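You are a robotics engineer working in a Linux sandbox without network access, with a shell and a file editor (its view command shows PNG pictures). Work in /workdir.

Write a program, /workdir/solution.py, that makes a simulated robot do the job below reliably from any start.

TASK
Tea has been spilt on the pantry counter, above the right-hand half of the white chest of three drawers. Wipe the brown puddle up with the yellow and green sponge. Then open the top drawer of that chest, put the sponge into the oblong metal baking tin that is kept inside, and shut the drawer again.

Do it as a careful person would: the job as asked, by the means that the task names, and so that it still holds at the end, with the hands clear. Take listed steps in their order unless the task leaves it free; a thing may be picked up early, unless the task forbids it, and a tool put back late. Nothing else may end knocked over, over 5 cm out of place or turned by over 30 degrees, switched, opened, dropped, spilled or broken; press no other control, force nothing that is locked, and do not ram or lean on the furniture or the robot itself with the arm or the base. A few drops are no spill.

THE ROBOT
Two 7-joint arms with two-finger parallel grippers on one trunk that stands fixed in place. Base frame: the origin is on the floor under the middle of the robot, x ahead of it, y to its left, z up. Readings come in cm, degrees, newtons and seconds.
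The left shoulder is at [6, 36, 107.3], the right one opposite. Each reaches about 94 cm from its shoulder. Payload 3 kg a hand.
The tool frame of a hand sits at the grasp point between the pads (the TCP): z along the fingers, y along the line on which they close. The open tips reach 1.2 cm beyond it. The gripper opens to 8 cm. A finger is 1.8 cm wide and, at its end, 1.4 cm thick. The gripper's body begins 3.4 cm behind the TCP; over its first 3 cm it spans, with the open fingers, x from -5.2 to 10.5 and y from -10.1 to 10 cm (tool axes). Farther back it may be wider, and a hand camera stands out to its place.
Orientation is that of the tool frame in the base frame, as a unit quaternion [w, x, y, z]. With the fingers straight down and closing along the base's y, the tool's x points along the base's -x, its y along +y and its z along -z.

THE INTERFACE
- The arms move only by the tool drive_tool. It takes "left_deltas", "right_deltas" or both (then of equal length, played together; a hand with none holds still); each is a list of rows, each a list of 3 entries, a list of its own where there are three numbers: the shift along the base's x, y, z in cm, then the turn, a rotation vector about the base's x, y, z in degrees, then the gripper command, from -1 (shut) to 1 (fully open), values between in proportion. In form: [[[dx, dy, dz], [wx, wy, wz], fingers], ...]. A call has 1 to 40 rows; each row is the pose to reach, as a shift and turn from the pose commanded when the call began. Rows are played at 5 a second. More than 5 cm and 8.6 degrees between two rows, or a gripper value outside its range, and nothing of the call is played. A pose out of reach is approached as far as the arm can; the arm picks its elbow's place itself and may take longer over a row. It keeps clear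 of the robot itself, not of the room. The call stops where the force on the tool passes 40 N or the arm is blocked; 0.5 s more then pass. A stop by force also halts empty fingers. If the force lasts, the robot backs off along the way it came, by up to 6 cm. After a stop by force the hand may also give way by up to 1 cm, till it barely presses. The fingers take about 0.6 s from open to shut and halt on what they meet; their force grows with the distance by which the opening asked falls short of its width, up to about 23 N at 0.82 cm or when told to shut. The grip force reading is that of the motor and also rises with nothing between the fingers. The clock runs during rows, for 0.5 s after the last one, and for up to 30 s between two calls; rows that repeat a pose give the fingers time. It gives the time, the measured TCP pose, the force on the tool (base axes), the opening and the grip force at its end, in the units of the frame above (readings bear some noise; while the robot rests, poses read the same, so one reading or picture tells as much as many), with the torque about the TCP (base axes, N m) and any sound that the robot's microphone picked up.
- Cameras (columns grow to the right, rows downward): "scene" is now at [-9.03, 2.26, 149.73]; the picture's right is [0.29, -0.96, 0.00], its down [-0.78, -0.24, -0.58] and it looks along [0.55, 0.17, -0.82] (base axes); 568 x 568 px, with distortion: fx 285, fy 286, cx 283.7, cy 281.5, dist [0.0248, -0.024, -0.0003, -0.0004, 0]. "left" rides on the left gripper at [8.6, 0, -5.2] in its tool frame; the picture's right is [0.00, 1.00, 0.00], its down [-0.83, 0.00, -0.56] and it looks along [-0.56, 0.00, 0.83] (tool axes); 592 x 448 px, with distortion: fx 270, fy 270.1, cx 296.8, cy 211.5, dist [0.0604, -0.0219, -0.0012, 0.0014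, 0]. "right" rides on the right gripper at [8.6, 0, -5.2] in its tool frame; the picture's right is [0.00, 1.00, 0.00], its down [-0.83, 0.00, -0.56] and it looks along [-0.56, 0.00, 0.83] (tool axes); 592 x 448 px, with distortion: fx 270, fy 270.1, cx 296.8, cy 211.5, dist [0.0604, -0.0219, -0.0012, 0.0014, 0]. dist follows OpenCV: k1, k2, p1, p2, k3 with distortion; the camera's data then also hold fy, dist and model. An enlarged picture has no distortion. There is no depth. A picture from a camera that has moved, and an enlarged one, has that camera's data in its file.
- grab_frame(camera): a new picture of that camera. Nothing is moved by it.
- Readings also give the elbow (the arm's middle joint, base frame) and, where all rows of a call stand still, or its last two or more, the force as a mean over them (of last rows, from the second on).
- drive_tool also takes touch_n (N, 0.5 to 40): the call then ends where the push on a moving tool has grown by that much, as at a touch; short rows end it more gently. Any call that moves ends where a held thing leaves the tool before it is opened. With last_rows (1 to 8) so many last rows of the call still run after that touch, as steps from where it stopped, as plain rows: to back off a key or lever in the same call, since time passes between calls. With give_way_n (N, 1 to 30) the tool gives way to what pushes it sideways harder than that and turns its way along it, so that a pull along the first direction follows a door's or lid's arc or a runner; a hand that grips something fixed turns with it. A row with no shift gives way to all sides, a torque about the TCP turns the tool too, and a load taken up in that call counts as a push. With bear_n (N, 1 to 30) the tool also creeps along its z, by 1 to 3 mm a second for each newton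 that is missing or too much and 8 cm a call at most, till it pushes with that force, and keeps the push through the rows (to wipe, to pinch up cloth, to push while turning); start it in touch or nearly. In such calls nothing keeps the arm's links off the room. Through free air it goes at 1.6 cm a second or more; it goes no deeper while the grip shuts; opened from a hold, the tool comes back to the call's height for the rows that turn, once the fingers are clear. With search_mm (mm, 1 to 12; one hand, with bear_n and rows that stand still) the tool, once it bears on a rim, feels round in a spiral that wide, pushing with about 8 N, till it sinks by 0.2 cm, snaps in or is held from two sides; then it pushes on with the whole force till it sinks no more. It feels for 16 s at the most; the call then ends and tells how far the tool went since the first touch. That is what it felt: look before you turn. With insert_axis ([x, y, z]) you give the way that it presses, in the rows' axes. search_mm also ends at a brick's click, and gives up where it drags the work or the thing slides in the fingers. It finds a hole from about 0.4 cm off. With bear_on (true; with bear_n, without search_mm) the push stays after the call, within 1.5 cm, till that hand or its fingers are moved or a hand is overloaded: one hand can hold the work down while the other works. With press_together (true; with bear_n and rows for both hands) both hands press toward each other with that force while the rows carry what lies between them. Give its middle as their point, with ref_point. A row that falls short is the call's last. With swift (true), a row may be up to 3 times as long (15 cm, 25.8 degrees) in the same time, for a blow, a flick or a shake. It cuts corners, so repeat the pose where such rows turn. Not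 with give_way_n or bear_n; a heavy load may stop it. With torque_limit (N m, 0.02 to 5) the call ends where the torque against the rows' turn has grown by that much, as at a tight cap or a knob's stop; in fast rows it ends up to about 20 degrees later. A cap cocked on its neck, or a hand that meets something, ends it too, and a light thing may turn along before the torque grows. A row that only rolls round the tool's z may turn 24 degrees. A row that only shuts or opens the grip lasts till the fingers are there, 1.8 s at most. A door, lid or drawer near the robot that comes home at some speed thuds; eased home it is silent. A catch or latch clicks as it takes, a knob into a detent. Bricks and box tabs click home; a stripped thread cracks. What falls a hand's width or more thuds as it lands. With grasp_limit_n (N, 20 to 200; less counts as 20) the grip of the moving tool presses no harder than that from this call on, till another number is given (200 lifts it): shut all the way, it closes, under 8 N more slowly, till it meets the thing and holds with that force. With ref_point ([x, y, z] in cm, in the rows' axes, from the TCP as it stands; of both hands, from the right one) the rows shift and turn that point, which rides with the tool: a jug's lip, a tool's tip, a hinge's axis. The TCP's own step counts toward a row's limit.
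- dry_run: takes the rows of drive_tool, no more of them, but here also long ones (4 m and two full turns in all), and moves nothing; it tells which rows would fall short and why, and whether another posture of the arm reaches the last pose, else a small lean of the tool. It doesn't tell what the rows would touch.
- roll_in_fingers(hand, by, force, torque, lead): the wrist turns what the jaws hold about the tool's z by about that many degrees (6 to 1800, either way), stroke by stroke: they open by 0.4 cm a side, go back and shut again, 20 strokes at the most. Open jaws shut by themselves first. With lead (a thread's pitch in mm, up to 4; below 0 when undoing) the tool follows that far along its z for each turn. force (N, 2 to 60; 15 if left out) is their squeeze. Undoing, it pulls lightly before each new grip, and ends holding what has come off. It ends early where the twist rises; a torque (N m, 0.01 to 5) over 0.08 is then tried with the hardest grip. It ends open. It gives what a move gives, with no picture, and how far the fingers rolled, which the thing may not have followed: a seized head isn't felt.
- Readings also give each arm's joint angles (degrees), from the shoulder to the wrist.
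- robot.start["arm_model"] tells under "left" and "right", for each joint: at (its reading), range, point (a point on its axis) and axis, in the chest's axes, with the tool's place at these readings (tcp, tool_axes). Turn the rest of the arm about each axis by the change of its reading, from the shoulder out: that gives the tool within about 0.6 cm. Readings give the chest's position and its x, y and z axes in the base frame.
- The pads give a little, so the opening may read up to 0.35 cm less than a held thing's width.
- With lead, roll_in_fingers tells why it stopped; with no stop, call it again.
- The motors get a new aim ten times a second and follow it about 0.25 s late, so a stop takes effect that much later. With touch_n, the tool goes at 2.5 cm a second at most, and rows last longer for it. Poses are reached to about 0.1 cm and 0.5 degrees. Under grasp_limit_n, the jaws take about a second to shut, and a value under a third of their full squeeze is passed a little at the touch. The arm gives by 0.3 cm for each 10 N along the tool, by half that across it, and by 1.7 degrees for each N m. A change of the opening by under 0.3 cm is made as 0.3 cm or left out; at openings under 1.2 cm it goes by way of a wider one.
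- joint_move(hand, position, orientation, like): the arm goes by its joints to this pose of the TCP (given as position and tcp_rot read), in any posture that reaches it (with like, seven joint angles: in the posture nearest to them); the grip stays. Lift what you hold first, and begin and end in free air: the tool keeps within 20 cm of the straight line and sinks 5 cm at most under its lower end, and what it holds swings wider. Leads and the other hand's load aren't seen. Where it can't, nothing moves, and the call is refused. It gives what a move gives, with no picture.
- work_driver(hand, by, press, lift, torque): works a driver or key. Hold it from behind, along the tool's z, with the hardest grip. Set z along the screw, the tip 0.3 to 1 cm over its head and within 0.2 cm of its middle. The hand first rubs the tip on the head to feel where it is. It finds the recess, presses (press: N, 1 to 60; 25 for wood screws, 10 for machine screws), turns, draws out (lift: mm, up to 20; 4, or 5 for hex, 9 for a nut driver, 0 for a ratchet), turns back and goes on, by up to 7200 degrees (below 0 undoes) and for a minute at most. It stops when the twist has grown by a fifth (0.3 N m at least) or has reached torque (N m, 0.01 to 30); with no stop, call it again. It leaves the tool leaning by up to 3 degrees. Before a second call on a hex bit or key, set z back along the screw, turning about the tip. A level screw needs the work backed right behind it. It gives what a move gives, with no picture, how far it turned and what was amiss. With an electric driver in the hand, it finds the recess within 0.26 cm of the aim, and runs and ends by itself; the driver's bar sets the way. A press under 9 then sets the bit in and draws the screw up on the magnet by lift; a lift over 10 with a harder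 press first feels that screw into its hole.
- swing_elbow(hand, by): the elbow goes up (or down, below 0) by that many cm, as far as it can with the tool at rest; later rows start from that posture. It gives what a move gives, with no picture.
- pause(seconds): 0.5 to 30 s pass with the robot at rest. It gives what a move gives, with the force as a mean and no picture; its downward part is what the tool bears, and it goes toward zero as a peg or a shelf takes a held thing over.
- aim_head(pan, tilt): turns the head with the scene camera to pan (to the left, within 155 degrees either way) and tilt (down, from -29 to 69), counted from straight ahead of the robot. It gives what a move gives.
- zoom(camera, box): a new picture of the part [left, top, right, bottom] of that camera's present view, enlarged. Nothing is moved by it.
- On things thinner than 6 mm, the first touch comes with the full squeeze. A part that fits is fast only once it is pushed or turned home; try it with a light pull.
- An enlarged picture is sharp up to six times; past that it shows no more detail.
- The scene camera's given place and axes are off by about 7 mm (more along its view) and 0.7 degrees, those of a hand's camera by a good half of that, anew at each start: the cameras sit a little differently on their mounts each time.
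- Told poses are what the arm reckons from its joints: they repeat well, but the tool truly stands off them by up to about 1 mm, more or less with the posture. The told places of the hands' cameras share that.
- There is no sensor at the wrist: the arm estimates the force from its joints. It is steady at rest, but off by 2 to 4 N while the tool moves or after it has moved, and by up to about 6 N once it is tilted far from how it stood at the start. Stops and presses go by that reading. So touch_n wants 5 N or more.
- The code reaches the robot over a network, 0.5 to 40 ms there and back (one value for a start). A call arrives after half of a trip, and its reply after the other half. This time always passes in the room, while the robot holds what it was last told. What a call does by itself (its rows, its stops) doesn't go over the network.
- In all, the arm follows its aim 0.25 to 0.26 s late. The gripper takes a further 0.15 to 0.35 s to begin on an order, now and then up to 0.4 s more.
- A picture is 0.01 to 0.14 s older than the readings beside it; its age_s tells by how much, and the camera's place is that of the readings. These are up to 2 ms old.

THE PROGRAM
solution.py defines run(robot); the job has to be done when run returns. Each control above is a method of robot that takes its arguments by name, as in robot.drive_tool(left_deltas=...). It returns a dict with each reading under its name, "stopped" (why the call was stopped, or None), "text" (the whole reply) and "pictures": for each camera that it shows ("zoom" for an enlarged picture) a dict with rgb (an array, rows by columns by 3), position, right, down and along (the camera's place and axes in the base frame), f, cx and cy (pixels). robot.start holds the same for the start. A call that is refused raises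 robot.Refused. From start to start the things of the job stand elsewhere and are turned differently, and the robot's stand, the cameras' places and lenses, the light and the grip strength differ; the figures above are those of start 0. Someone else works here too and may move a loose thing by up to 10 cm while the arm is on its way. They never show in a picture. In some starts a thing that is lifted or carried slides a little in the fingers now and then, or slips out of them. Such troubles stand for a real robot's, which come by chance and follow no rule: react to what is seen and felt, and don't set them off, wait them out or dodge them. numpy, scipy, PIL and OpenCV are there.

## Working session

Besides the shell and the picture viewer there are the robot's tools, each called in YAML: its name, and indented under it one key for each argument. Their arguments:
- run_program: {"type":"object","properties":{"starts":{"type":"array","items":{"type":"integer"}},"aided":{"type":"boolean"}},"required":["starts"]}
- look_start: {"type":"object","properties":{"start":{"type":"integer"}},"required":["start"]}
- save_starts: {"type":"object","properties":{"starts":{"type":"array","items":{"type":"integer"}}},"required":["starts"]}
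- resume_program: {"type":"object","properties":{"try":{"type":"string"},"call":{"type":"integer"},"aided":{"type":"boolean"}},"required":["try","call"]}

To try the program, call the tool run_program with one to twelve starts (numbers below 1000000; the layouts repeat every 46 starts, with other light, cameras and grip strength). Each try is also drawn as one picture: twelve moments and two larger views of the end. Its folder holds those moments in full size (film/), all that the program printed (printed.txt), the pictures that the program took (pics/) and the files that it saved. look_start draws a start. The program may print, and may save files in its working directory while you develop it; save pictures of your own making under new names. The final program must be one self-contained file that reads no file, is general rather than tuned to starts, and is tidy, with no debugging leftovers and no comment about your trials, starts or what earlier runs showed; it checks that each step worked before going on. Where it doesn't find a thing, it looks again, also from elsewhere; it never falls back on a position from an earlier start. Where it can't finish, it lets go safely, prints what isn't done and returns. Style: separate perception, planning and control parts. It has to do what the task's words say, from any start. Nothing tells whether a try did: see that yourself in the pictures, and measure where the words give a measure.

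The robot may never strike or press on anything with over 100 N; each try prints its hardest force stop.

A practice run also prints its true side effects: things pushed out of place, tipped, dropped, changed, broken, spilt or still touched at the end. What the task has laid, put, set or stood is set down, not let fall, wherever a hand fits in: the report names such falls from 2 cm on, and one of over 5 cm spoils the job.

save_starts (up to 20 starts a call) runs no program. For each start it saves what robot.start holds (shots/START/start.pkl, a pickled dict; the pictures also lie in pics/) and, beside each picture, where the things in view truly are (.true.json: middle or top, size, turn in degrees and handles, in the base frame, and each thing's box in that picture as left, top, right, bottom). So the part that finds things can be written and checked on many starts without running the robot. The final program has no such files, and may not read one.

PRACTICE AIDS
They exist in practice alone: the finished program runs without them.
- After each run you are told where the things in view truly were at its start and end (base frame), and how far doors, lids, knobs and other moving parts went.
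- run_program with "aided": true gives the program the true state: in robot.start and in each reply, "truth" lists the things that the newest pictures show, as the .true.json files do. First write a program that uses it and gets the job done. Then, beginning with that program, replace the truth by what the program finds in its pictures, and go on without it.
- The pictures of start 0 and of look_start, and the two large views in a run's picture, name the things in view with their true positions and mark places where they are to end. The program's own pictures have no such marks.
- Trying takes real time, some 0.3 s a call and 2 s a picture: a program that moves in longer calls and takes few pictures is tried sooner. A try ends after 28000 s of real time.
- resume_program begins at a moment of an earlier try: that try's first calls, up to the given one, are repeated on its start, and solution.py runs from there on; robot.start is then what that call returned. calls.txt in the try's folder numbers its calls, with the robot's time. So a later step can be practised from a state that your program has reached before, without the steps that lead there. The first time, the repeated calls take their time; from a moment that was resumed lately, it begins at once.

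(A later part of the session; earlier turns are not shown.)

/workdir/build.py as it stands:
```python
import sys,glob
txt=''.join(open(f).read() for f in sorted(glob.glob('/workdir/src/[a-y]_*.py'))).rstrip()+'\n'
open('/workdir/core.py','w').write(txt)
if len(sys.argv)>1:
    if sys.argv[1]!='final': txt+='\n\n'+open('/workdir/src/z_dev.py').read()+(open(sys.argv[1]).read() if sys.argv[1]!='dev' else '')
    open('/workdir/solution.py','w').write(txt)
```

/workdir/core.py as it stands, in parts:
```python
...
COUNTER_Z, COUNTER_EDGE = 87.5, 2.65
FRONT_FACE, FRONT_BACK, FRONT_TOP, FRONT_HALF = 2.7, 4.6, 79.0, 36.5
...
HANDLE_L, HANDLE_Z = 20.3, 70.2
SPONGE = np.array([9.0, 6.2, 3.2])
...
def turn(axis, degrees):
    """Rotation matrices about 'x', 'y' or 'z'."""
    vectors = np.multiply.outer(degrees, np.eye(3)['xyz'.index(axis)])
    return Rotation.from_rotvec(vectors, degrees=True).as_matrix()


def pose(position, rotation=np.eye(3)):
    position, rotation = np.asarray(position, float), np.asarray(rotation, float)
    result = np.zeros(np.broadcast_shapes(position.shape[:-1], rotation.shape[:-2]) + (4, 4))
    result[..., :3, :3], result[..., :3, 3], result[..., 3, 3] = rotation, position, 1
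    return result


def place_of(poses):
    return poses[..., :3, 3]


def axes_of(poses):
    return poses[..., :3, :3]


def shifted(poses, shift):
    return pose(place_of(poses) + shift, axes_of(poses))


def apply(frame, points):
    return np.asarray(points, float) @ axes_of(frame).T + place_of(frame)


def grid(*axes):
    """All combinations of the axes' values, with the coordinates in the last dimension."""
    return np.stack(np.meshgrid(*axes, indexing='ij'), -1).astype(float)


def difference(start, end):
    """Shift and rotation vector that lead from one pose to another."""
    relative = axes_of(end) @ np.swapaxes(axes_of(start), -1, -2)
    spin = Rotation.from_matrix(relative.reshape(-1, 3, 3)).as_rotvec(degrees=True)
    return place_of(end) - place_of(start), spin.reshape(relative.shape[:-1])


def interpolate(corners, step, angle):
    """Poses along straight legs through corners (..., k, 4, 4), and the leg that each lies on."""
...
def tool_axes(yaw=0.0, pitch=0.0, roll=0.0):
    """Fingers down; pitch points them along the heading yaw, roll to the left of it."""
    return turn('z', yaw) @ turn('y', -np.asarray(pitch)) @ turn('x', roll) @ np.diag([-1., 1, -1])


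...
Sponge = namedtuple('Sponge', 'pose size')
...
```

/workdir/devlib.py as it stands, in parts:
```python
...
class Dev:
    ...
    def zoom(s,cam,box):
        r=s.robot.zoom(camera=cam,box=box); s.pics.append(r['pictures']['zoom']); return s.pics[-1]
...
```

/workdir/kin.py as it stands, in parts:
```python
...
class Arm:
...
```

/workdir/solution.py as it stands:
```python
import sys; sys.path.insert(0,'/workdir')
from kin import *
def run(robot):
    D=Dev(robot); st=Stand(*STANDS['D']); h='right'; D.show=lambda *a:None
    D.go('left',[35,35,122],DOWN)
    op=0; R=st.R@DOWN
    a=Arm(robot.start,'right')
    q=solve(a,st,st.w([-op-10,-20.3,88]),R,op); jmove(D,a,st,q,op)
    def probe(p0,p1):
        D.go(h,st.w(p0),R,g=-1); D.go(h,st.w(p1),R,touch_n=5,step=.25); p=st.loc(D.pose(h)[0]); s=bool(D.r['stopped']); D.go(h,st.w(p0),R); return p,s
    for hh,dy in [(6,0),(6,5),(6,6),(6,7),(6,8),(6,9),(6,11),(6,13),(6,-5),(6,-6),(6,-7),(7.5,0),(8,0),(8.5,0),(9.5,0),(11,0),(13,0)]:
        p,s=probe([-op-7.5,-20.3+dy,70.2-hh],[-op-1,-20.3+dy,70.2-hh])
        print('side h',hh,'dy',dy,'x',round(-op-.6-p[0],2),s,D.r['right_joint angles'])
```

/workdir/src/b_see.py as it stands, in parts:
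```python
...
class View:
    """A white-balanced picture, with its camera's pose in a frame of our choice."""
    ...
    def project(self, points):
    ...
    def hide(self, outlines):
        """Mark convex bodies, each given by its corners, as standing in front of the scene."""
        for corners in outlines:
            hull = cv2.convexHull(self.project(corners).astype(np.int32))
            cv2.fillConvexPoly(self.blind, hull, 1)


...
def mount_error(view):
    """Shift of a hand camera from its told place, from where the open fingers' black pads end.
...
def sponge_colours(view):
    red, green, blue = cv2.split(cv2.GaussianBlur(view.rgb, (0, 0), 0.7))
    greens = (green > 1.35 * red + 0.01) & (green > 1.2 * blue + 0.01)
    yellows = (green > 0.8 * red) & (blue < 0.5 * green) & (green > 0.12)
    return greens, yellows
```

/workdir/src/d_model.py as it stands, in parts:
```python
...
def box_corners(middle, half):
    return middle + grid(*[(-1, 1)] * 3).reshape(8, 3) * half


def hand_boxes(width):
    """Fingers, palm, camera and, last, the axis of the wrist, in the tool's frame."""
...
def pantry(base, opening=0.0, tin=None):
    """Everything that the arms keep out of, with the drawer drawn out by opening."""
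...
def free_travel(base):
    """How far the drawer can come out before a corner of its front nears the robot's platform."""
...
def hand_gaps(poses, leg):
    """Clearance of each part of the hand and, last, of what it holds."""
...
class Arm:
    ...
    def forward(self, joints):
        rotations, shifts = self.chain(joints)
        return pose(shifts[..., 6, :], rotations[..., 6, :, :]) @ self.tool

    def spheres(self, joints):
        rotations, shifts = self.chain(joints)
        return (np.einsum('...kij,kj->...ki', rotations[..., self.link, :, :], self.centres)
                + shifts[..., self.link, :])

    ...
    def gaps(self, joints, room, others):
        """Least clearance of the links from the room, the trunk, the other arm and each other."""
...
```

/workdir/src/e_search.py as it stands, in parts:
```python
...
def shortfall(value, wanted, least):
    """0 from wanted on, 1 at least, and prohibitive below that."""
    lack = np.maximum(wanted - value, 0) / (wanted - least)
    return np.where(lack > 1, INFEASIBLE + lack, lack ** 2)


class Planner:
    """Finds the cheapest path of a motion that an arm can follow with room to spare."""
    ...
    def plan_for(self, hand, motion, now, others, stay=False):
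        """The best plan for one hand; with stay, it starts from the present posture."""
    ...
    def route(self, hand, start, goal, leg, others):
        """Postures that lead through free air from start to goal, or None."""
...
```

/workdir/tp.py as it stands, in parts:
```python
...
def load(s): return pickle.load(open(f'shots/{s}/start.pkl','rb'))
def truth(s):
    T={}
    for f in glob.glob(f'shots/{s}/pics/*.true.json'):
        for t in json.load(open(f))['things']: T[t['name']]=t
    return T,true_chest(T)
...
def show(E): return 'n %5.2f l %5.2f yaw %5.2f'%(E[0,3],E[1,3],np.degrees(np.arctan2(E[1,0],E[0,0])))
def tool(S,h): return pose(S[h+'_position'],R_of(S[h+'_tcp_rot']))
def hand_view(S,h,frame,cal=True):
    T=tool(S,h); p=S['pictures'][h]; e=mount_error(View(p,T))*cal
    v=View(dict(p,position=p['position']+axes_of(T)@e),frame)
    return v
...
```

View /workdir/v/a.png

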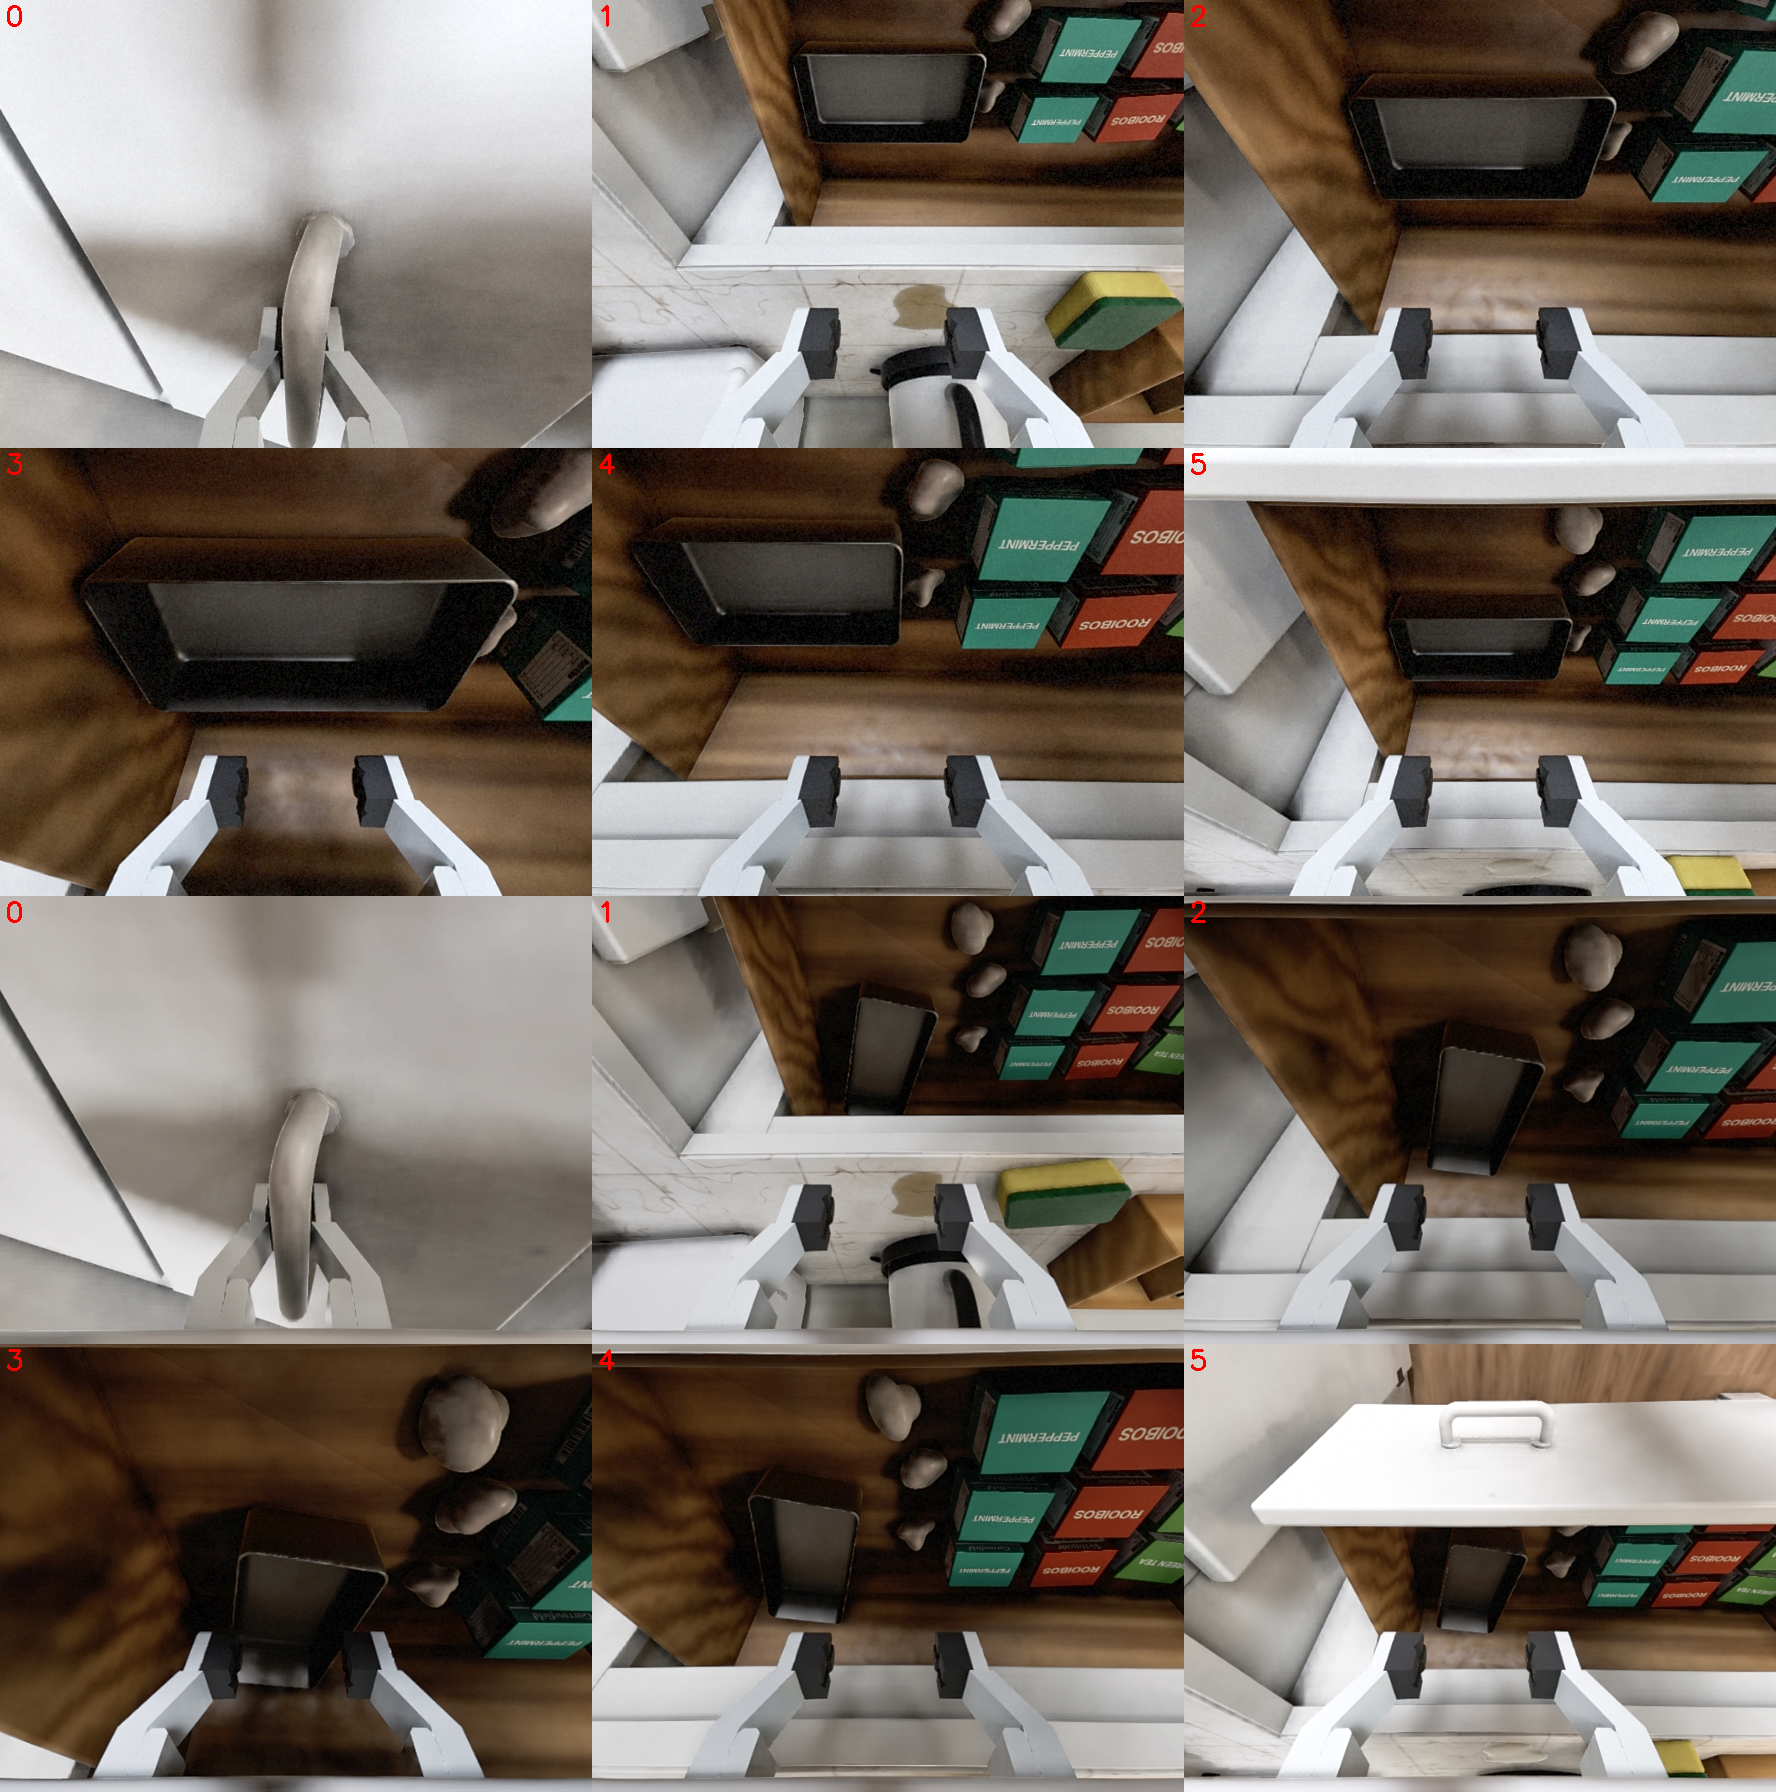

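```bash
cd /workdir && cat > src/f_motions.py <<'E'
# ------------------------------------------------------------------------------------------------
# Planning: the motions of the job
# ------------------------------------------------------------------------------------------------
CAMERA_PLACE, CAMERA_TILT = np.array([8.6, 0, -5.2]), 34.0
GRIP_WIDTH, HANDLE_WIDTH = 3.0, 2.2
UP = np.array([0, 0, 1.0])


def vectors(x, y, z):
    return np.stack(np.broadcast_arrays(x, y, z), -1).astype(float)


def lifted(poses, height):
    return shifted(poses, np.multiply.outer(height, UP))


def backed(poses, distance):
    return poses @ pose([0, 0, -distance])


def tip_reach(axes, width=0.0):
    """How far the fingertips stand out beyond the TCP toward the chest."""
    return np.abs(axes[..., 0, :]) @ [0.9, width / 2 + 1.2, 1.0]


def rest_motion(room, base, hand):
    """Draw the hand back beside the robot, out of the way and out of the head's sight."""
    def build(x, y, z):
        rest = base @ pose(vectors(x, y if hand == 'left' else -y, z), tool_axes())
        return [rest, rest], [Leg(room)], ((x - 33) ** 2 + (y - 45) ** 2 + (z - 118) ** 2) / 100
    return Motion(dict(x=(28, 48), y=(25, 55), z=(110, 128)), build)


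def look_motion(room, eye, target):
    """Bring a hand's camera near eye, facing target."""
    def build(n, l, z, swing):
        place = eye + vectors(n, l, z)
        sight = target - place
        tilt = np.degrees(np.arctan2(np.hypot(sight[:, 0], sight[:, 1]), -sight[:, 2]))
        axes = tool_axes(np.degrees(np.arctan2(sight[:, 1], sight[:, 0])) + swing, tilt - CAMERA_TILT)
        look = pose(place - axes @ CAMERA_PLACE, axes)
        return [look, look], [Leg(room)], (n * n + l * l / 4 + z * z) / 10 + (swing / 20) ** 2
    return Motion(dict(n=(-4, 4), l=(-10, 10), z=(-3, 6), swing=(-25, 25)), build)


def after_pick(room, sponge, onward):
    """Hover over the sponge, take it across its width, lift it and go on with the onward motion."""
    def build(end, lean, cant, along, depth, rise, **rest):
        facing = sponge.pose @ pose([0, 0, 0], turn('z', 180.0 * (end > 0)))
        spot = vectors(along, 0, sponge.size[2] / 2 - depth)
        grasp = facing @ pose(spot, tool_axes(0, lean, cant))
        hold = Hold(np.linalg.inv(pose(spot, tool_axes(0, lean))), sponge.size)
        corners, legs, cost = onward.build(lifted(grasp, rise), hold, **rest)
        cost = cost + (cant / 5) ** 2 + along ** 2 / 2 + 4 * (depth - 0.9) ** 2 + rise / 10
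        return ([lifted(grasp, 7), grasp] + corners,
                [Leg(room), Leg(room, GRIP_WIDTH, hold, True)] + legs, cost)
    return Motion(dict(end=(-1, 1), lean=(-10, 32), cant=(-10, 10), along=(-1.5, 1.5), depth=(0.5, 1.2),
                       rise=(2, 8), **onward.ranges), build)


def in_hand(start, hold, onward):
    """The onward motion for a sponge that is already held."""
    return Motion(onward.ranges, lambda **values: onward.build(start, hold, **values))


def over_counter(start, hold, goal, via_n, via_l):
    """Corners that carry the held sponge level from start to above goal, turning on the last leg."""
    middle = place_of(start @ hold.pose)
    via = shifted(start, vectors(via_n - middle[..., 0], via_l - middle[..., 1], 0))
    return [start, via, lifted(goal, 2.0)]


def set_down_motion(room):
    """Lay the sponge at the front of the counter, end-on, where either hand can take it."""
    def build(start, hold, via_n, via_l, n, l, yaw):
        rest = pose(vectors(n, l, COUNTER_Z + hold.size[2] / 2), turn('z', yaw)) @ np.linalg.inv(hold.pose)
        corners = over_counter(start, hold, rest, via_n, via_l) + [rest, lifted(rest, 7)]
        legs = [Leg(room, GRIP_WIDTH, hold)] * 2 + [Leg(room, GRIP_WIDTH, hold, True), Leg(room)]
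        return corners, legs, (n - 8) ** 2 + (l + 6.5) ** 2 / 4 + (yaw / 10) ** 2 + np.hypot(via_n - n, via_l - l) / 10
    return Motion(dict(via_n=(5, 12), via_l=(-20, -3), n=(7, 10), l=(-9, -3), yaw=(-25, 25)), build)


def wipe_motion(room, tea):
    """Rub the sponge to and fro, sideways, over the points of the tea."""
    def build(start, hold, via_n, via_l, heading, tip, bank):
        axes = turn('z', heading)
        local = np.einsum('pj,njk->npk', tea, axes[:, :2, :2])
        (near, right), (far, left) = local.min(1).T, local.max(1).T
        inset = hold.size[0] / 2 - 1.2
        far = np.maximum(far - inset, (near + far) / 2 - 1)
        near = np.minimum(near + inset, far)
        grip = pose([0, 0, 0], axes @ turn('y', tip) @ turn('x', bank)) @ np.linalg.inv(hold.pose)
        strokes = [shifted(grip, (axes @ vectors(u, v, COUNTER_Z + hold.size[2] / 2)[..., None])[..., 0])
                   for u, v in ((near, left + 2), (near, right), (far, right), (far, left + 2))]
        corners = over_counter(start, hold, strokes[0], via_n, via_l) + strokes + [lifted(strokes[-1], 2.5)]
        legs = [Leg(room, GRIP_WIDTH, hold)] * 2 + [Leg(room, GRIP_WIDTH, hold, True)] * len(strokes + [0])
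        return corners, legs, (tip / 3) ** 2 + (bank / 3) ** 2 + np.abs(via_n - 8) / 10
    return Motion(dict(via_n=(5, 12), via_l=(-20, -3), heading=(-60, 60), tip=(-4, 4), bank=(-5, 5)), build)


def stow_motion(room, tin):
    """Take the sponge down into the open drawer, lay it into the tin and come back the same way."""
    def build(start, hold, u, v, quarter, skew, nose, bank, drop, climb, back, aside):
        axes = axes_of(tin) @ turn('z', 90 * np.round(quarter) + skew) @ turn('y', nose) @ turn('x', bank)
        height = np.abs(axes[:, 2]) @ hold.size / 2 + drop
        final = pose(apply(tin, vectors(u, v, 0.2 + height)), axes) @ np.linalg.inv(hold.pose)
        over = lifted(final, climb)
        low = shifted(over, vectors(-back, aside, 0))
        high = lifted(low, COUNTER_Z + 1.8 - tin[2, 3] - drop - climb)
        fall = height - hold.size[2] / 2
        cost = (3 * np.maximum(fall - 1, 0) ** 2 + 5 * (fall > 1.8) + INFEASIBLE * (fall > 4.3)
                + (back + np.abs(aside)) / 6 + (nose / 20) ** 2 + (bank / 20) ** 2)
        cost += shortfall(drop, 0.6, -1)
        carry, empty = Leg(room, GRIP_WIDTH, hold), Leg(room, hold.size[1] + 0.3)
        return ([start, high, low, over, final, over, low, high],
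                [carry] * 3 + [carry._replace(touching=True)] + [empty] * 3, cost)
    return Motion(dict(u=(-7.5, 7.5), v=(-2.5, 2.5), quarter=(-0.49, 3.49), skew=(-30, 30), nose=(-25, 25),
                       bank=(-35, 35), drop=(0.2, 3.5), climb=(3, 9), back=(0, 14), aside=(-3, 10)), build)


def handle_motion(rooms, opening, wanted):
    """Take a handle from the front, with the fingers over and under its bar, and pull."""
    def build(side, wrist, dip, yaw, travel):
        axes = (turn('y', dip) @ turn('z', yaw) @ tool_axes(0, 90) @ turn('z', 90 * np.sign(wrist + 1e-9)))
        place = vectors(FRONT_FACE - opening - tip_reach(axes, HANDLE_WIDTH), np.where(side > 0, HANDLE_L, -HANDLE_L), HANDLE_Z)
        grasp = pose(place, axes)
        pulled = shifted(grasp, vectors(-travel, 0, 0))
        legs = [Leg(rooms(opening), HANDLE_WIDTH, touching=True)] * 2 + [Leg(rooms(opening), HANDLE_WIDTH)]
        cost = (yaw / 15) ** 2 + ((dip - 12) / 10) ** 2 + 3 * np.sqrt(np.maximum(wanted - opening - travel, 0))
        return [backed(grasp, 6), grasp, pulled, backed(pulled, 4)], legs, cost
    travel = wanted - opening
    return Motion(dict(side=(-1, 1), wrist=(-1, 1), dip=(0, 28), yaw=(-35, 35), travel=(min(travel, 9), travel + 1e-6)), build)


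def hook_motion(rooms, opening, wanted):
    """Reach over the front of the half-open drawer with shut fingers and draw it out."""
    def build(l, heading, pitch):
        hooked = pose(vectors(FRONT_BACK - opening + 2.6, l, FRONT_TOP - 1.2), tool_axes(heading, pitch))
        pulled = shifted(hooked, [opening - wanted - 1.4, 0, 0])
        clear = shifted(pulled, [1.5, 0, 0])
        legs = [Leg(rooms(opening), 0, touching=True), Leg(rooms(0)[:1], 0)] + [Leg(rooms(wanted), 0, touching=True)] * 2
        return [lifted(hooked, 5), hooked, pulled, clear, lifted(clear, 6)], legs, (heading / 20) ** 2 + (pitch / 12) ** 2
    return Motion(dict(l=(-22, 22), heading=(-30, 30), pitch=(-5, 25)), build)


def shut_motion(rooms, opening):
    """Push the drawer's front home with shut fingers, leaning them to pass under the counter."""
    def build(l, z, heading, first, last):
        def touching(pitch, gap):
            axes = tool_axes(heading, pitch)
            return pose(vectors(FRONT_FACE - gap - tip_reach(axes), l, z), axes)
        midway = min(opening, 12.0)
        begin, home = touching(first, opening), touching(last, 0)
        ready = shifted(begin, [-2.5, 0, 0])
        corners = [lifted(ready, 4), ready, begin, touching(last, midway), home, shifted(home, [-6, 0, 3])]
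        legs = [Leg(rooms(gap), 0, touching=i > 0) for i, gap in enumerate((opening, opening, midway, 0, 0))]
        return corners, legs, (heading / 30) ** 2 + np.abs(last - first) / 20 + (l / 25) ** 2 + (z - 76) ** 2 / 4
    return Motion(dict(l=(-30, 30), z=(74, 77), heading=(-45, 45), first=(0, 70), last=(40, 75)), build)


E
cat > src/g_control.py <<'E'
# ------------------------------------------------------------------------------------------------
# Control
# ------------------------------------------------------------------------------------------------
HANDS = ('left', 'right')


class Setback(Exception):
    """A move did not go as planned; the step may be tried again."""


class Rig:
    """The robot's moves, readings and pictures, in the chest's frame."""

    def __init__(self, robot):
        self.robot = robot
        self.state = robot.start
        self.head_frame = np.eye(4)
        self.set_base(np.eye(4))
        self.width = {hand: 8.0 for hand in HANDS}
        self.aim = {hand: self.reading(hand) for hand in HANDS}
        self.mount = {hand: mount_error(View(robot.start['pictures'][hand], self.reading(hand)))
                      for hand in HANDS}

    def set_base(self, base):
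        self.base = base
        self.arms = {hand: Arm(self.robot.start, hand, base) for hand in HANDS}

    def reading(self, hand):
        """The tool's pose in the robot's base frame."""
        rotation = Rotation.from_quat(np.roll(self.state[f'{hand}_tcp_rot'], -1))
        return pose(self.state[f'{hand}_position'], rotation.as_matrix())

    def tool(self, hand):
        return self.base @ self.reading(hand)

    def joints(self, hand):
        return np.array(self.state[f'{hand}_joint angles'])

    def hand_view(self, hand):
        picture = self.robot.grab_frame(camera=hand)['pictures'][hand]
        true_place = picture['position'] + axes_of(self.reading(hand)) @ self.mount[hand]
        view = View(dict(picture, position=true_place), np.linalg.inv(self.base))
        parts = hand_boxes(self.state[f'{hand}_gripper_width'])
        view.hide(apply(self.tool(hand), box_corners(middle, half + 0.1))
                  for middle, half in zip(parts.middle[:FINGER_PARTS], parts.half))
        return view

    def head_view(self, picture=None):
        picture = picture or self.robot.grab_frame(camera='scene')['pictures']['scene']
        view = View(picture, self.head_frame)
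        corners = grid(*[(-1, 0, 1)] * 3).reshape(-1, 3)
        ball = corners / np.maximum(np.linalg.norm(corners, axis=1, keepdims=True), 1)
        for hand, arm in self.arms.items():
            view.hide(centre + radius * ball for centre, radius in zip(arm.spheres(self.joints(hand)), arm.radii)
                      if apply(np.linalg.inv(view.camera), centre)[2] > radius)
        return view

    def zoom_view(self, target, span):
        """An enlarged head picture of what lies within span of target."""
        view = self.head_view(self.robot.grab_frame(camera='scene')['pictures']['scene'])
        half = span * view.picture['f'] / np.linalg.norm(target - place_of(view.camera))
        middle = np.clip(view.project(target), half, np.array(view.grey.shape[::-1]) - half - 1)
        box = [int(value) for value in (*(middle - half), *(middle + half))]
        return self.head_view(self.robot.zoom(camera='scene', box=box)['pictures']['zoom'])

    def aim_head(self, pan, tilt):
        self.state = self.robot.aim_head(pan=float(pan), tilt=float(tilt))

    def play(self, hand, poses, **options):
        """Send poses (base frame) as rows; returns why the call stopped, or None."""
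        shifts, spins = difference(self.aim[hand], poses)
        fingers = self.width[hand] / 4 - 1
        rows = [[shift.tolist(), spin.tolist(), fingers] for shift, spin in zip(shifts, spins)]
        self.state = self.robot.drive_tool(**{f'{hand}_deltas': rows}, **options)
        stopped = self.state['stopped']
        miss = np.linalg.norm(place_of(self.reading(hand)) - place_of(poses[-1]))
        free = not (stopped or miss > 1.5 or 'give_way_n' in options or 'bear_n' in options)
        self.aim[hand] = poses[-1] if free else self.reading(hand)
        if stopped and 'held thing' in stopped:
            raise Setback('the sponge slipped out of the fingers')
        return stopped or ('the arm fell short' if miss > 1.5 and 'bear_n' not in options else None)

    def drive(self, hand, corners, step=2.5, **options):
        """Go along straight legs through the corners; returns why it stopped short, or None."""
        corners = np.concatenate([self.aim[hand][None], np.linalg.inv(self.base) @ np.array(corners)])
        poses, on_leg = interpolate(corners, step, 2 * min(step, 3) + 1)
        at_corner = np.diff(on_leg, append=on_leg[-1]) > 0
        poses = np.repeat(poses, 1 + at_corner, 0)[1:]
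        for first in range(0, len(poses), 40):
            stopped = self.play(hand, poses[first:first + 40], **options)
            if stopped:
                return stopped
        return None

    def move(self, hand, corners, step=2.5, **options):
        """Like drive, for a move that is to meet nothing."""
        stopped = self.drive(hand, corners, step, **options)
        if stopped:
            raise Setback(f'the {hand} hand was held up: {stopped}')

    def set_fingers(self, hand, width, **options):
        self.width[hand] = float(width)
        self.play(hand, np.array([self.aim[hand]] * 5), **options)

    def follow(self, hand, postures):
        """Go through the postures by the joints, in stretches short enough to stay on the line."""
        for goal in postures:
            start = self.joints(hand)
            count = int(np.ceil(np.abs(goal - start).max() / 40))
            for joints in np.linspace(start, goal, count + 1)[1:]:
                target = np.linalg.inv(self.base) @ self.arms[hand].forward(joints)
                orientation = np.roll(Rotation.from_matrix(axes_of(target)).as_quat(), 1)
                try:
                    self.state = self.robot.joint_move(hand=hand, position=place_of(target).tolist(),
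                                                       orientation=orientation.tolist(), like=joints.tolist())
                except self.robot.Refused as refusal:
                    raise Setback(f'the {hand} arm cannot go that way: {refusal}')
                self.aim[hand] = self.reading(hand)
                if self.state['stopped'] or np.abs(self.joints(hand) - joints).max() > 15:
                    raise Setback(f'the {hand} arm left its route')


E
python3 build.py; cat > tq.py <<'E'
from tp import *
import sys
def setup(s):
    S=load(s); T,C=truth(s); base=np.linalg.inv(C)
    arms={h:Arm(S,h,base) for h in HANDS}; P=Planner(arms); q={h:np.array(S[h+'_joint angles']) for h in HANDS}
    c=apply(base,T['sponge']['corners']); e=[c[1]-c[0],c[2]-c[1]]; e=max(e,key=lambda v:np.linalg.norm(v[:2]))
    sp=Sponge(pose(apply(base,T['sponge']['centre']),turn('z',np.degrees(np.arctan2(e[1],e[0])))),SPONGE)
    t=T.get('loaf pan'); tin=None
    if t: tin=base@pose([*t['centre'][:2],61.4],turn('z',t['yaw']+90))
    return S,base,arms,P,q,sp,tin
def desc(T):
    R=T[:3,:3]; x=-R[:,0]; z=R[:,2]
    return '(%.1f %.1f %.1f) z=(%.2f %.2f %.2f) head %.0f'%(*T[:3,3],*z,np.degrees(np.arctan2(x[1],x[0])))
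other={'left':'right','right':'left'}
if __name__=='__main__':
  for s in map(int,sys.argv[2:]):
    S,base,arms,P,q,sp,tin=setup(s); room=pantry(base); W=free_travel(base); rooms=lambda o:pantry(base,o)
    print('start',s,'robot',base[:2,3].round(1),'travel',W,'sponge',desc(sp.pose@pose([0,0,0],tool_axes())))
    def run(name,m,k,hands=HANDS):
        out={}
        if name not in sys.argv[1] and name!='rest': return
        for h in hands:
            t=time.time(); o=arms[other[h]].spheres(q[other[h]]); p=P.plan_for(h,m,q[h],o); t1=time.time()
            r=P.route(h,q[h],p.joints,p.legs[0]._replace(touching=False),o) if p.cost<100 else []
            if name!='rest' or 'rest' in sys.argv[1]: print('  %-6s %-5s cost %7.2f %.1fs+%.1fs route %s'%(name,h,p.cost,t1-t,time.time()-t1,r and len(r)),*[desc(p.corners[i]) for i in k],p.joints.round()); 
            out[h]=p
        return out
    for h in HANDS: q[h]=run('rest',rest_motion(room,base,h),[0],[h])[h].joints
    run('look',look_motion(room,np.array([-15,-14,108.]),np.array([8,-14,87.])),[0])
    a=np.linspace(0,6.28,20); tea=np.c_[10.5+5*np.cos(a),-16.7+3.7*np.sin(a)]
    run('wipe',after_pick(room,sp,wipe_motion(room,tea)),[1,7])
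    run('handle',handle_motion(rooms,0,W),[1,2])
    run('hook',hook_motion(rooms,10,W),[1])
    if tin is not None:
        tin=shifted(tin,[-W,0,0]); r=pantry(base,W,tin); print('  tin',desc(tin@pose([0,0,0],tool_axes())))
        run('stow',after_pick(r,Sponge(pose([8,-6.5,89.1]),SPONGE),stow_motion(r,tin)),[1,4,6])
    run('shut',shut_motion(rooms,W),[2,4])
E
export OMP_NUM_THREADS=1 OPENBLAS_NUM_THREADS=1; python3 tq.py rest,look,wipe,handle,hook,stow,shut 5 2
```

```text
start 5 robot [-54.6  34.8] travel 29.0 sponge (7.5 -1.8 89.1) z=(0.00 0.00 -1.00) head 0
  rest   left  cost    1.12 0.1s+1.2s route 2 (-2.6 35.7 120.2) z=(0.00 0.00 -1.00) head -45 [-36. -52.  22. 139.  17.  90. -22.]
  rest   right cost    0.40 0.1s+0.0s route 1 (-62.6 -20.8 118.0) z=(0.00 0.00 -1.00) head -45 [  5. -52. -15. 145. -12.  86.  -4.]
  look   left  cost    0.72 0.1s+1.0s route 2 (-5.3 -13.7 104.9) z=(0.23 -0.01 -0.97) head -3 [-100.  -73.   87.   75.   65.   87.   45.]
  look   right cost    0.54 0.1s+0.0s route 1 (-5.4 -14.1 104.9) z=(0.23 0.00 -0.97) head 0 [ 22.  27.   9.  89.  -0.  52. -16.]
  wipe   left  cost    7.52 3.9s+1.2s route 2 (6.0 -1.8 90.0) z=(0.53 0.01 -0.85) head 0 (10.1 -20.4 90.0) z=(0.51 -0.08 -0.85) head -8 [-96. -48. 110. 112.  23.  38.  55.]
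  wipe   right cost    9.72 3.4s+0.0s route 1 (6.0 -1.8 90.0) z=(0.53 -0.02 -0.85) head 0 (10.0 -20.4 90.0) z=(0.53 -0.06 -0.85) head -10 [ 28.  44.  15.  82. -16.  24.   4.]
  handle left  cost    7.69 1.1s+1.4s route 2 (0.7 -20.3 70.2) z=(0.86 -0.37 -0.34) head -110 (-28.3 -20.3 70.2) z=(0.86 -0.37 -0.34) head -110 [ 48.  70. -13.  73. -90.  49.  59.]
  handle right cost    1.62 1.0s+0.0s route 1 (1.1 -20.3 70.2) z=(0.96 0.04 -0.26) head -88 (-27.9 -20.3 70.2) z=(0.96 0.04 -0.26) head -88 [ 12.  64.  10.  86. 141.  44. -78.]
  hook   left  cost    2.54 0.6s+1.3s route 2 (-2.8 -9.6 77.8) z=(0.19 0.00 -0.98) head 0 [-105.  -65.  120.   92.   54.   54.   47.]
  hook   right cost    2.41 0.7s+0.0s route 1 (-2.8 -1.8 77.8) z=(0.20 -0.00 -0.98) head -0 [ 30.  46.  11.  91. -12.  32.   1.]
  tin (-4.1 -22.0 61.4) z=(0.00 0.00 -1.00) head -90
  stow   left  cost   10.67 7.4s+1.3s route 2 (7.8 -6.5 89.8) z=(0.10 0.11 -0.99) head -0 (-6.7 -18.5 71.0) z=(0.10 -0.06 -0.99) head -2 (-4.2 -18.5 65.7) z=(0.10 -0.06 -0.99) head -2 [ 17.  35.   3.  82. -11.  66.  70.]
  stow   right cost    9.78 7.4s+0.0s route 1 (7.7 -6.5 89.8) z=(0.39 0.06 -0.92) head -0 (-9.1 -9.1 70.9) z=(0.29 0.15 -0.95) head -2 (-4.7 -19.1 65.6) z=(0.29 0.15 -0.95) head -2 [ 54.  56. -31.  60.  41.  50. -27.]
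  shut   left  cost    2.16 1.1s+1.0s route 2 (-27.6 -14.2 75.9) z=(0.68 0.00 -0.73) head 0 (1.4 -14.2 75.9) z=(0.67 0.00 -0.74) head 0 [-83. -78. 121.  76.  20.  61.  98.]
  shut   right cost    1.59 1.1s+0.0s route 1 (-27.7 -12.6 76.1) z=(0.71 0.06 -0.70) head 5 (1.3 -12.6 76.1) z=(0.74 0.06 -0.67) head 5 [  72.   30.  -47.  143.  135.   44. -143.]
start 2 robot [-49.6  19.8] travel 29.0 sponge (7.7 -4.9 89.1) z=(0.00 0.00 -1.00) head 177
  rest   left  cost    0.39 0.1s+1.1s route 2 (-15.9 64.7 118.1) z=(0.00 0.00 -1.00) head -0 [-10. -50.  -6. 145.  -4.  85. -13.]
  rest   right cost    0.12 0.1s+0.0s route 1 (-16.1 -25.2 118.0) z=(0.00 0.00 -1.00) head -0 [-11. -50.  -5. 145.  -4.  85. -14.]
  look   left  cost    4.06 0.1s+1.1s route 2 (-4.0 -6.4 105.1) z=(0.24 -0.05 -0.97) head -12 [ 61.  30.  -2.  82. -11.  59.  53.]
  look   right cost    0.85 0.1s+0.0s route 1 (-4.5 -14.0 105.6) z=(0.19 0.01 -0.98) head 2 [-32. -39.  34. 154.  28.  51. -20.]
  wipe   left  cost 1412.67 2.8s+0.0s route [] (6.3 -4.9 90.2) z=(0.53 -0.04 -0.85) head -3 (10.3 -20.4 90.2) z=(0.51 -0.06 -0.85) head -7 [-164.  -99.  -72.  174.  -97.  107. -209.]
  wipe   right cost    2.72 3.8s+0.0s route 1 (6.2 -4.9 89.9) z=(0.40 -0.01 -0.92) head -3 (12.1 -20.3 89.9) z=(0.37 0.15 -0.92) head 24 [ 28.  -4. -17. 148. -25.  14.  36.]
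  handle left  cost   17.75 0.9s+3.2s route 2 (0.8 20.3 70.2) z=(0.90 -0.00 -0.44) head -90 (-8.2 20.3 70.2) z=(0.90 -0.00 -0.44) head -90 [  32.   43.   21.  131. -127.   70.   73.]
  handle right cost   17.75 0.9s+1.3s route 2 (0.8 20.3 70.2) z=(0.90 -0.00 -0.44) head -90 (-8.2 20.3 70.2) z=(0.90 -0.00 -0.44) head -90 [  51.   41.    5.  128. -121.   61. -102.]
  hook   left  cost    2.45 0.6s+1.3s route 2 (-2.8 16.0 77.8) z=(0.19 -0.00 -0.98) head -0 [ 49.  25.  -4. 128. -17.  21.  60.]
  hook   right cost    2.49 0.6s+1.2s route 2 (-2.8 22.0 77.8) z=(0.18 -0.00 -0.98) head -0 [ 41.  24.   1. 130. -21.  21.  62.]
  tin (-4.0 -21.9 61.4) z=(0.00 0.00 -1.00) head -90
  stow   left  cost   47.45 6.6s+1.3s route 2 (6.8 -6.5 90.1) z=(0.53 -0.11 -0.84) head -0 (-6.9 -11.6 74.2) z=(0.12 -0.15 -0.98) head 1 (-6.5 -14.9 68.7) z=(0.12 -0.15 -0.98) head 1 [ 77.  46. -31.  82.  -3.  34.  59.]
  stow   right cost   18.73 7.3s+0.0s route 1 (6.7 -6.5 90.0) z=(0.38 0.06 -0.92) head -0 (-10.0 -21.0 73.0) z=(0.08 0.05 -1.00) head -0 (-5.2 -21.4 66.5) z=(0.08 0.05 -1.00) head -0 [-32.  -5.  44. 148.   9.  13.   4.]
  shut   left  cost   10.49 1.2s+3.6s route None (-27.4 30.0 76.5) z=(0.16 -0.01 -0.99) head -4 (1.4 30.0 76.5) z=(0.96 -0.08 -0.26) head -4 [ -60.  -24.  115.  154. -123.  -17. -181.]
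  shut   right cost  513.57 1.2s+0.0s route [] (-27.4 15.5 76.4) z=(0.22 0.00 -0.98) head 0 (1.4 15.5 76.4) z=(0.64 0.01 -0.77) head 0 [-39. -19. 125. 165.  40.   4.  47.]
```

```bash
cd /workdir && export OMP_NUM_THREADS=1 OPENBLAS_NUM_THREADS=1; cat > t5.py <<'E'
from tq import *
S,base,arms,P,q,sp,tin=setup(5); room=pantry(base)
for h in HANDS:
    a=arms[h]; print(h,apply(np.linalg.inv(base),a.spheres(q[h])).round(1).tolist()); print(a.points.round(1).tolist())
    o=arms[other[h]].spheres(q[other[h]])
    p=P.plan_for(h,rest_motion(room,base,h),q[h],o)
    L=np.linspace(q[h],p.joints,12); print(a.gaps(L,room,o).round(1),hand_gaps(a.forward(L),Leg(room)).min(-1).round(1))
E
python3 t5.py
```

```text
left [[5.8, 30.0, 107.3], [6.2, 42.0, 107.3], [5.3, 36.0, 119.9], [4.8, 36.0, 129.4], [12.3, 30.8, 139.3], [12.6, 40.8, 139.3], [22.4, 35.6, 144.3], [28.9, 35.4, 141.7], [34.3, 30.7, 139.5], [39.8, 27.6, 137.3], [45.4, 26.9, 135.1], [51.0, 27.3, 132.9], [51.2, 34.7, 132.9], [60.0, 34.5, 137.5], [60.0, 34.5, 131.5], [60.0, 28.0, 121.2], [60.0, 41.0, 121.2], [51.4, 34.5, 118.2], [60.0, 34.5, 114.2]]
[[-24.9, 56.0, 107.3], [-24.9, 56.0, 107.3], [-26.1, 57.3, 138.9], [-20.5, 51.4, 139.3], [6.1, 23.2, 132.9], [6.1, 23.2, 132.9], [12.2, 16.8, 122.2]]
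[3.  2.4 2.9 4.3 6.3 8.1 6.5 5.3 4.3 4.  4.2 4.8] [3.2 3.2 3.2 3.2 3.2 3.2 3.2 3.2 3.2 3.2 2.9 1.9]
right [[8.1, -41.6, 107.3], [3.9, -30.4, 107.3], [6.6, -35.8, 119.9], [7.0, -35.6, 129.4], [17.0, -36.5, 138.4], [12.8, -27.5, 138.5], [24.2, -27.7, 142.7], [30.0, -25.1, 139.7], [33.0, -18.7, 137.1], [36.6, -13.7, 134.5], [41.3, -11.0, 131.9], [46.4, -9.2, 129.3], [49.6, -16.0, 129.3], [57.6, -12.2, 133.9], [57.6, -12.2, 127.9], [57.6, -18.7, 117.6], [57.6, -5.7, 117.6], [49.0, -12.2, 114.6], [57.6, -12.2, 110.6]]
[[-75.8, 5.1, 107.3], [-75.8, 5.1, 107.3], [-74.4, 4.5, 138.9], [-66.7, 1.6, 138.5], [-30.9, -11.5, 129.3], [-30.9, -11.5, 129.3], [-22.6, -14.5, 118.6]]
[21.  21.1 20.9 20.7 20.7 20.8 21.  21.3 21.7 19.9 17.7 15.5] [3.2 3.2 3.2 3.2 3.2 3.2 3.2 3.2 3.2 3.2 3.2 3.2]
```

```bash
cd /workdir && export OMP_NUM_THREADS=1; cat > t6.py <<'E'
from tp import *
ims=[]
for s in (0,1,2,3,7,9,13,14,16,21,27,30):
    S=load(s); T,C=truth(s); v=hand_view(S,'right',C); g,y=sponge_colours(v)
    c=v.project(apply(np.linalg.inv(C),T['sponge']['centre'])).astype(int); x0=np.clip(c[0]-130,0,592-220); y0=np.clip(c[1]-70,0,448-140)
    im=(v.rgb.clip(0,1.3)/1.3*255).astype(np.uint8)[:,:,::-1]; m=im.copy(); m[g]=(0,255,0); m[y]=(255,0,255)
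    ims.append(cv2.resize(np.vstack([im[y0:y0+140,x0:x0+220],m[y0:y0+140,x0:x0+220]]),None,fx=2,fy=2,interpolation=0))
cv2.imwrite('v/a.png',np.vstack([np.hstack(ims[i:i+4]) for i in (0,4,8)]))
E
python3 t6.py
```

```text
(no output)
```

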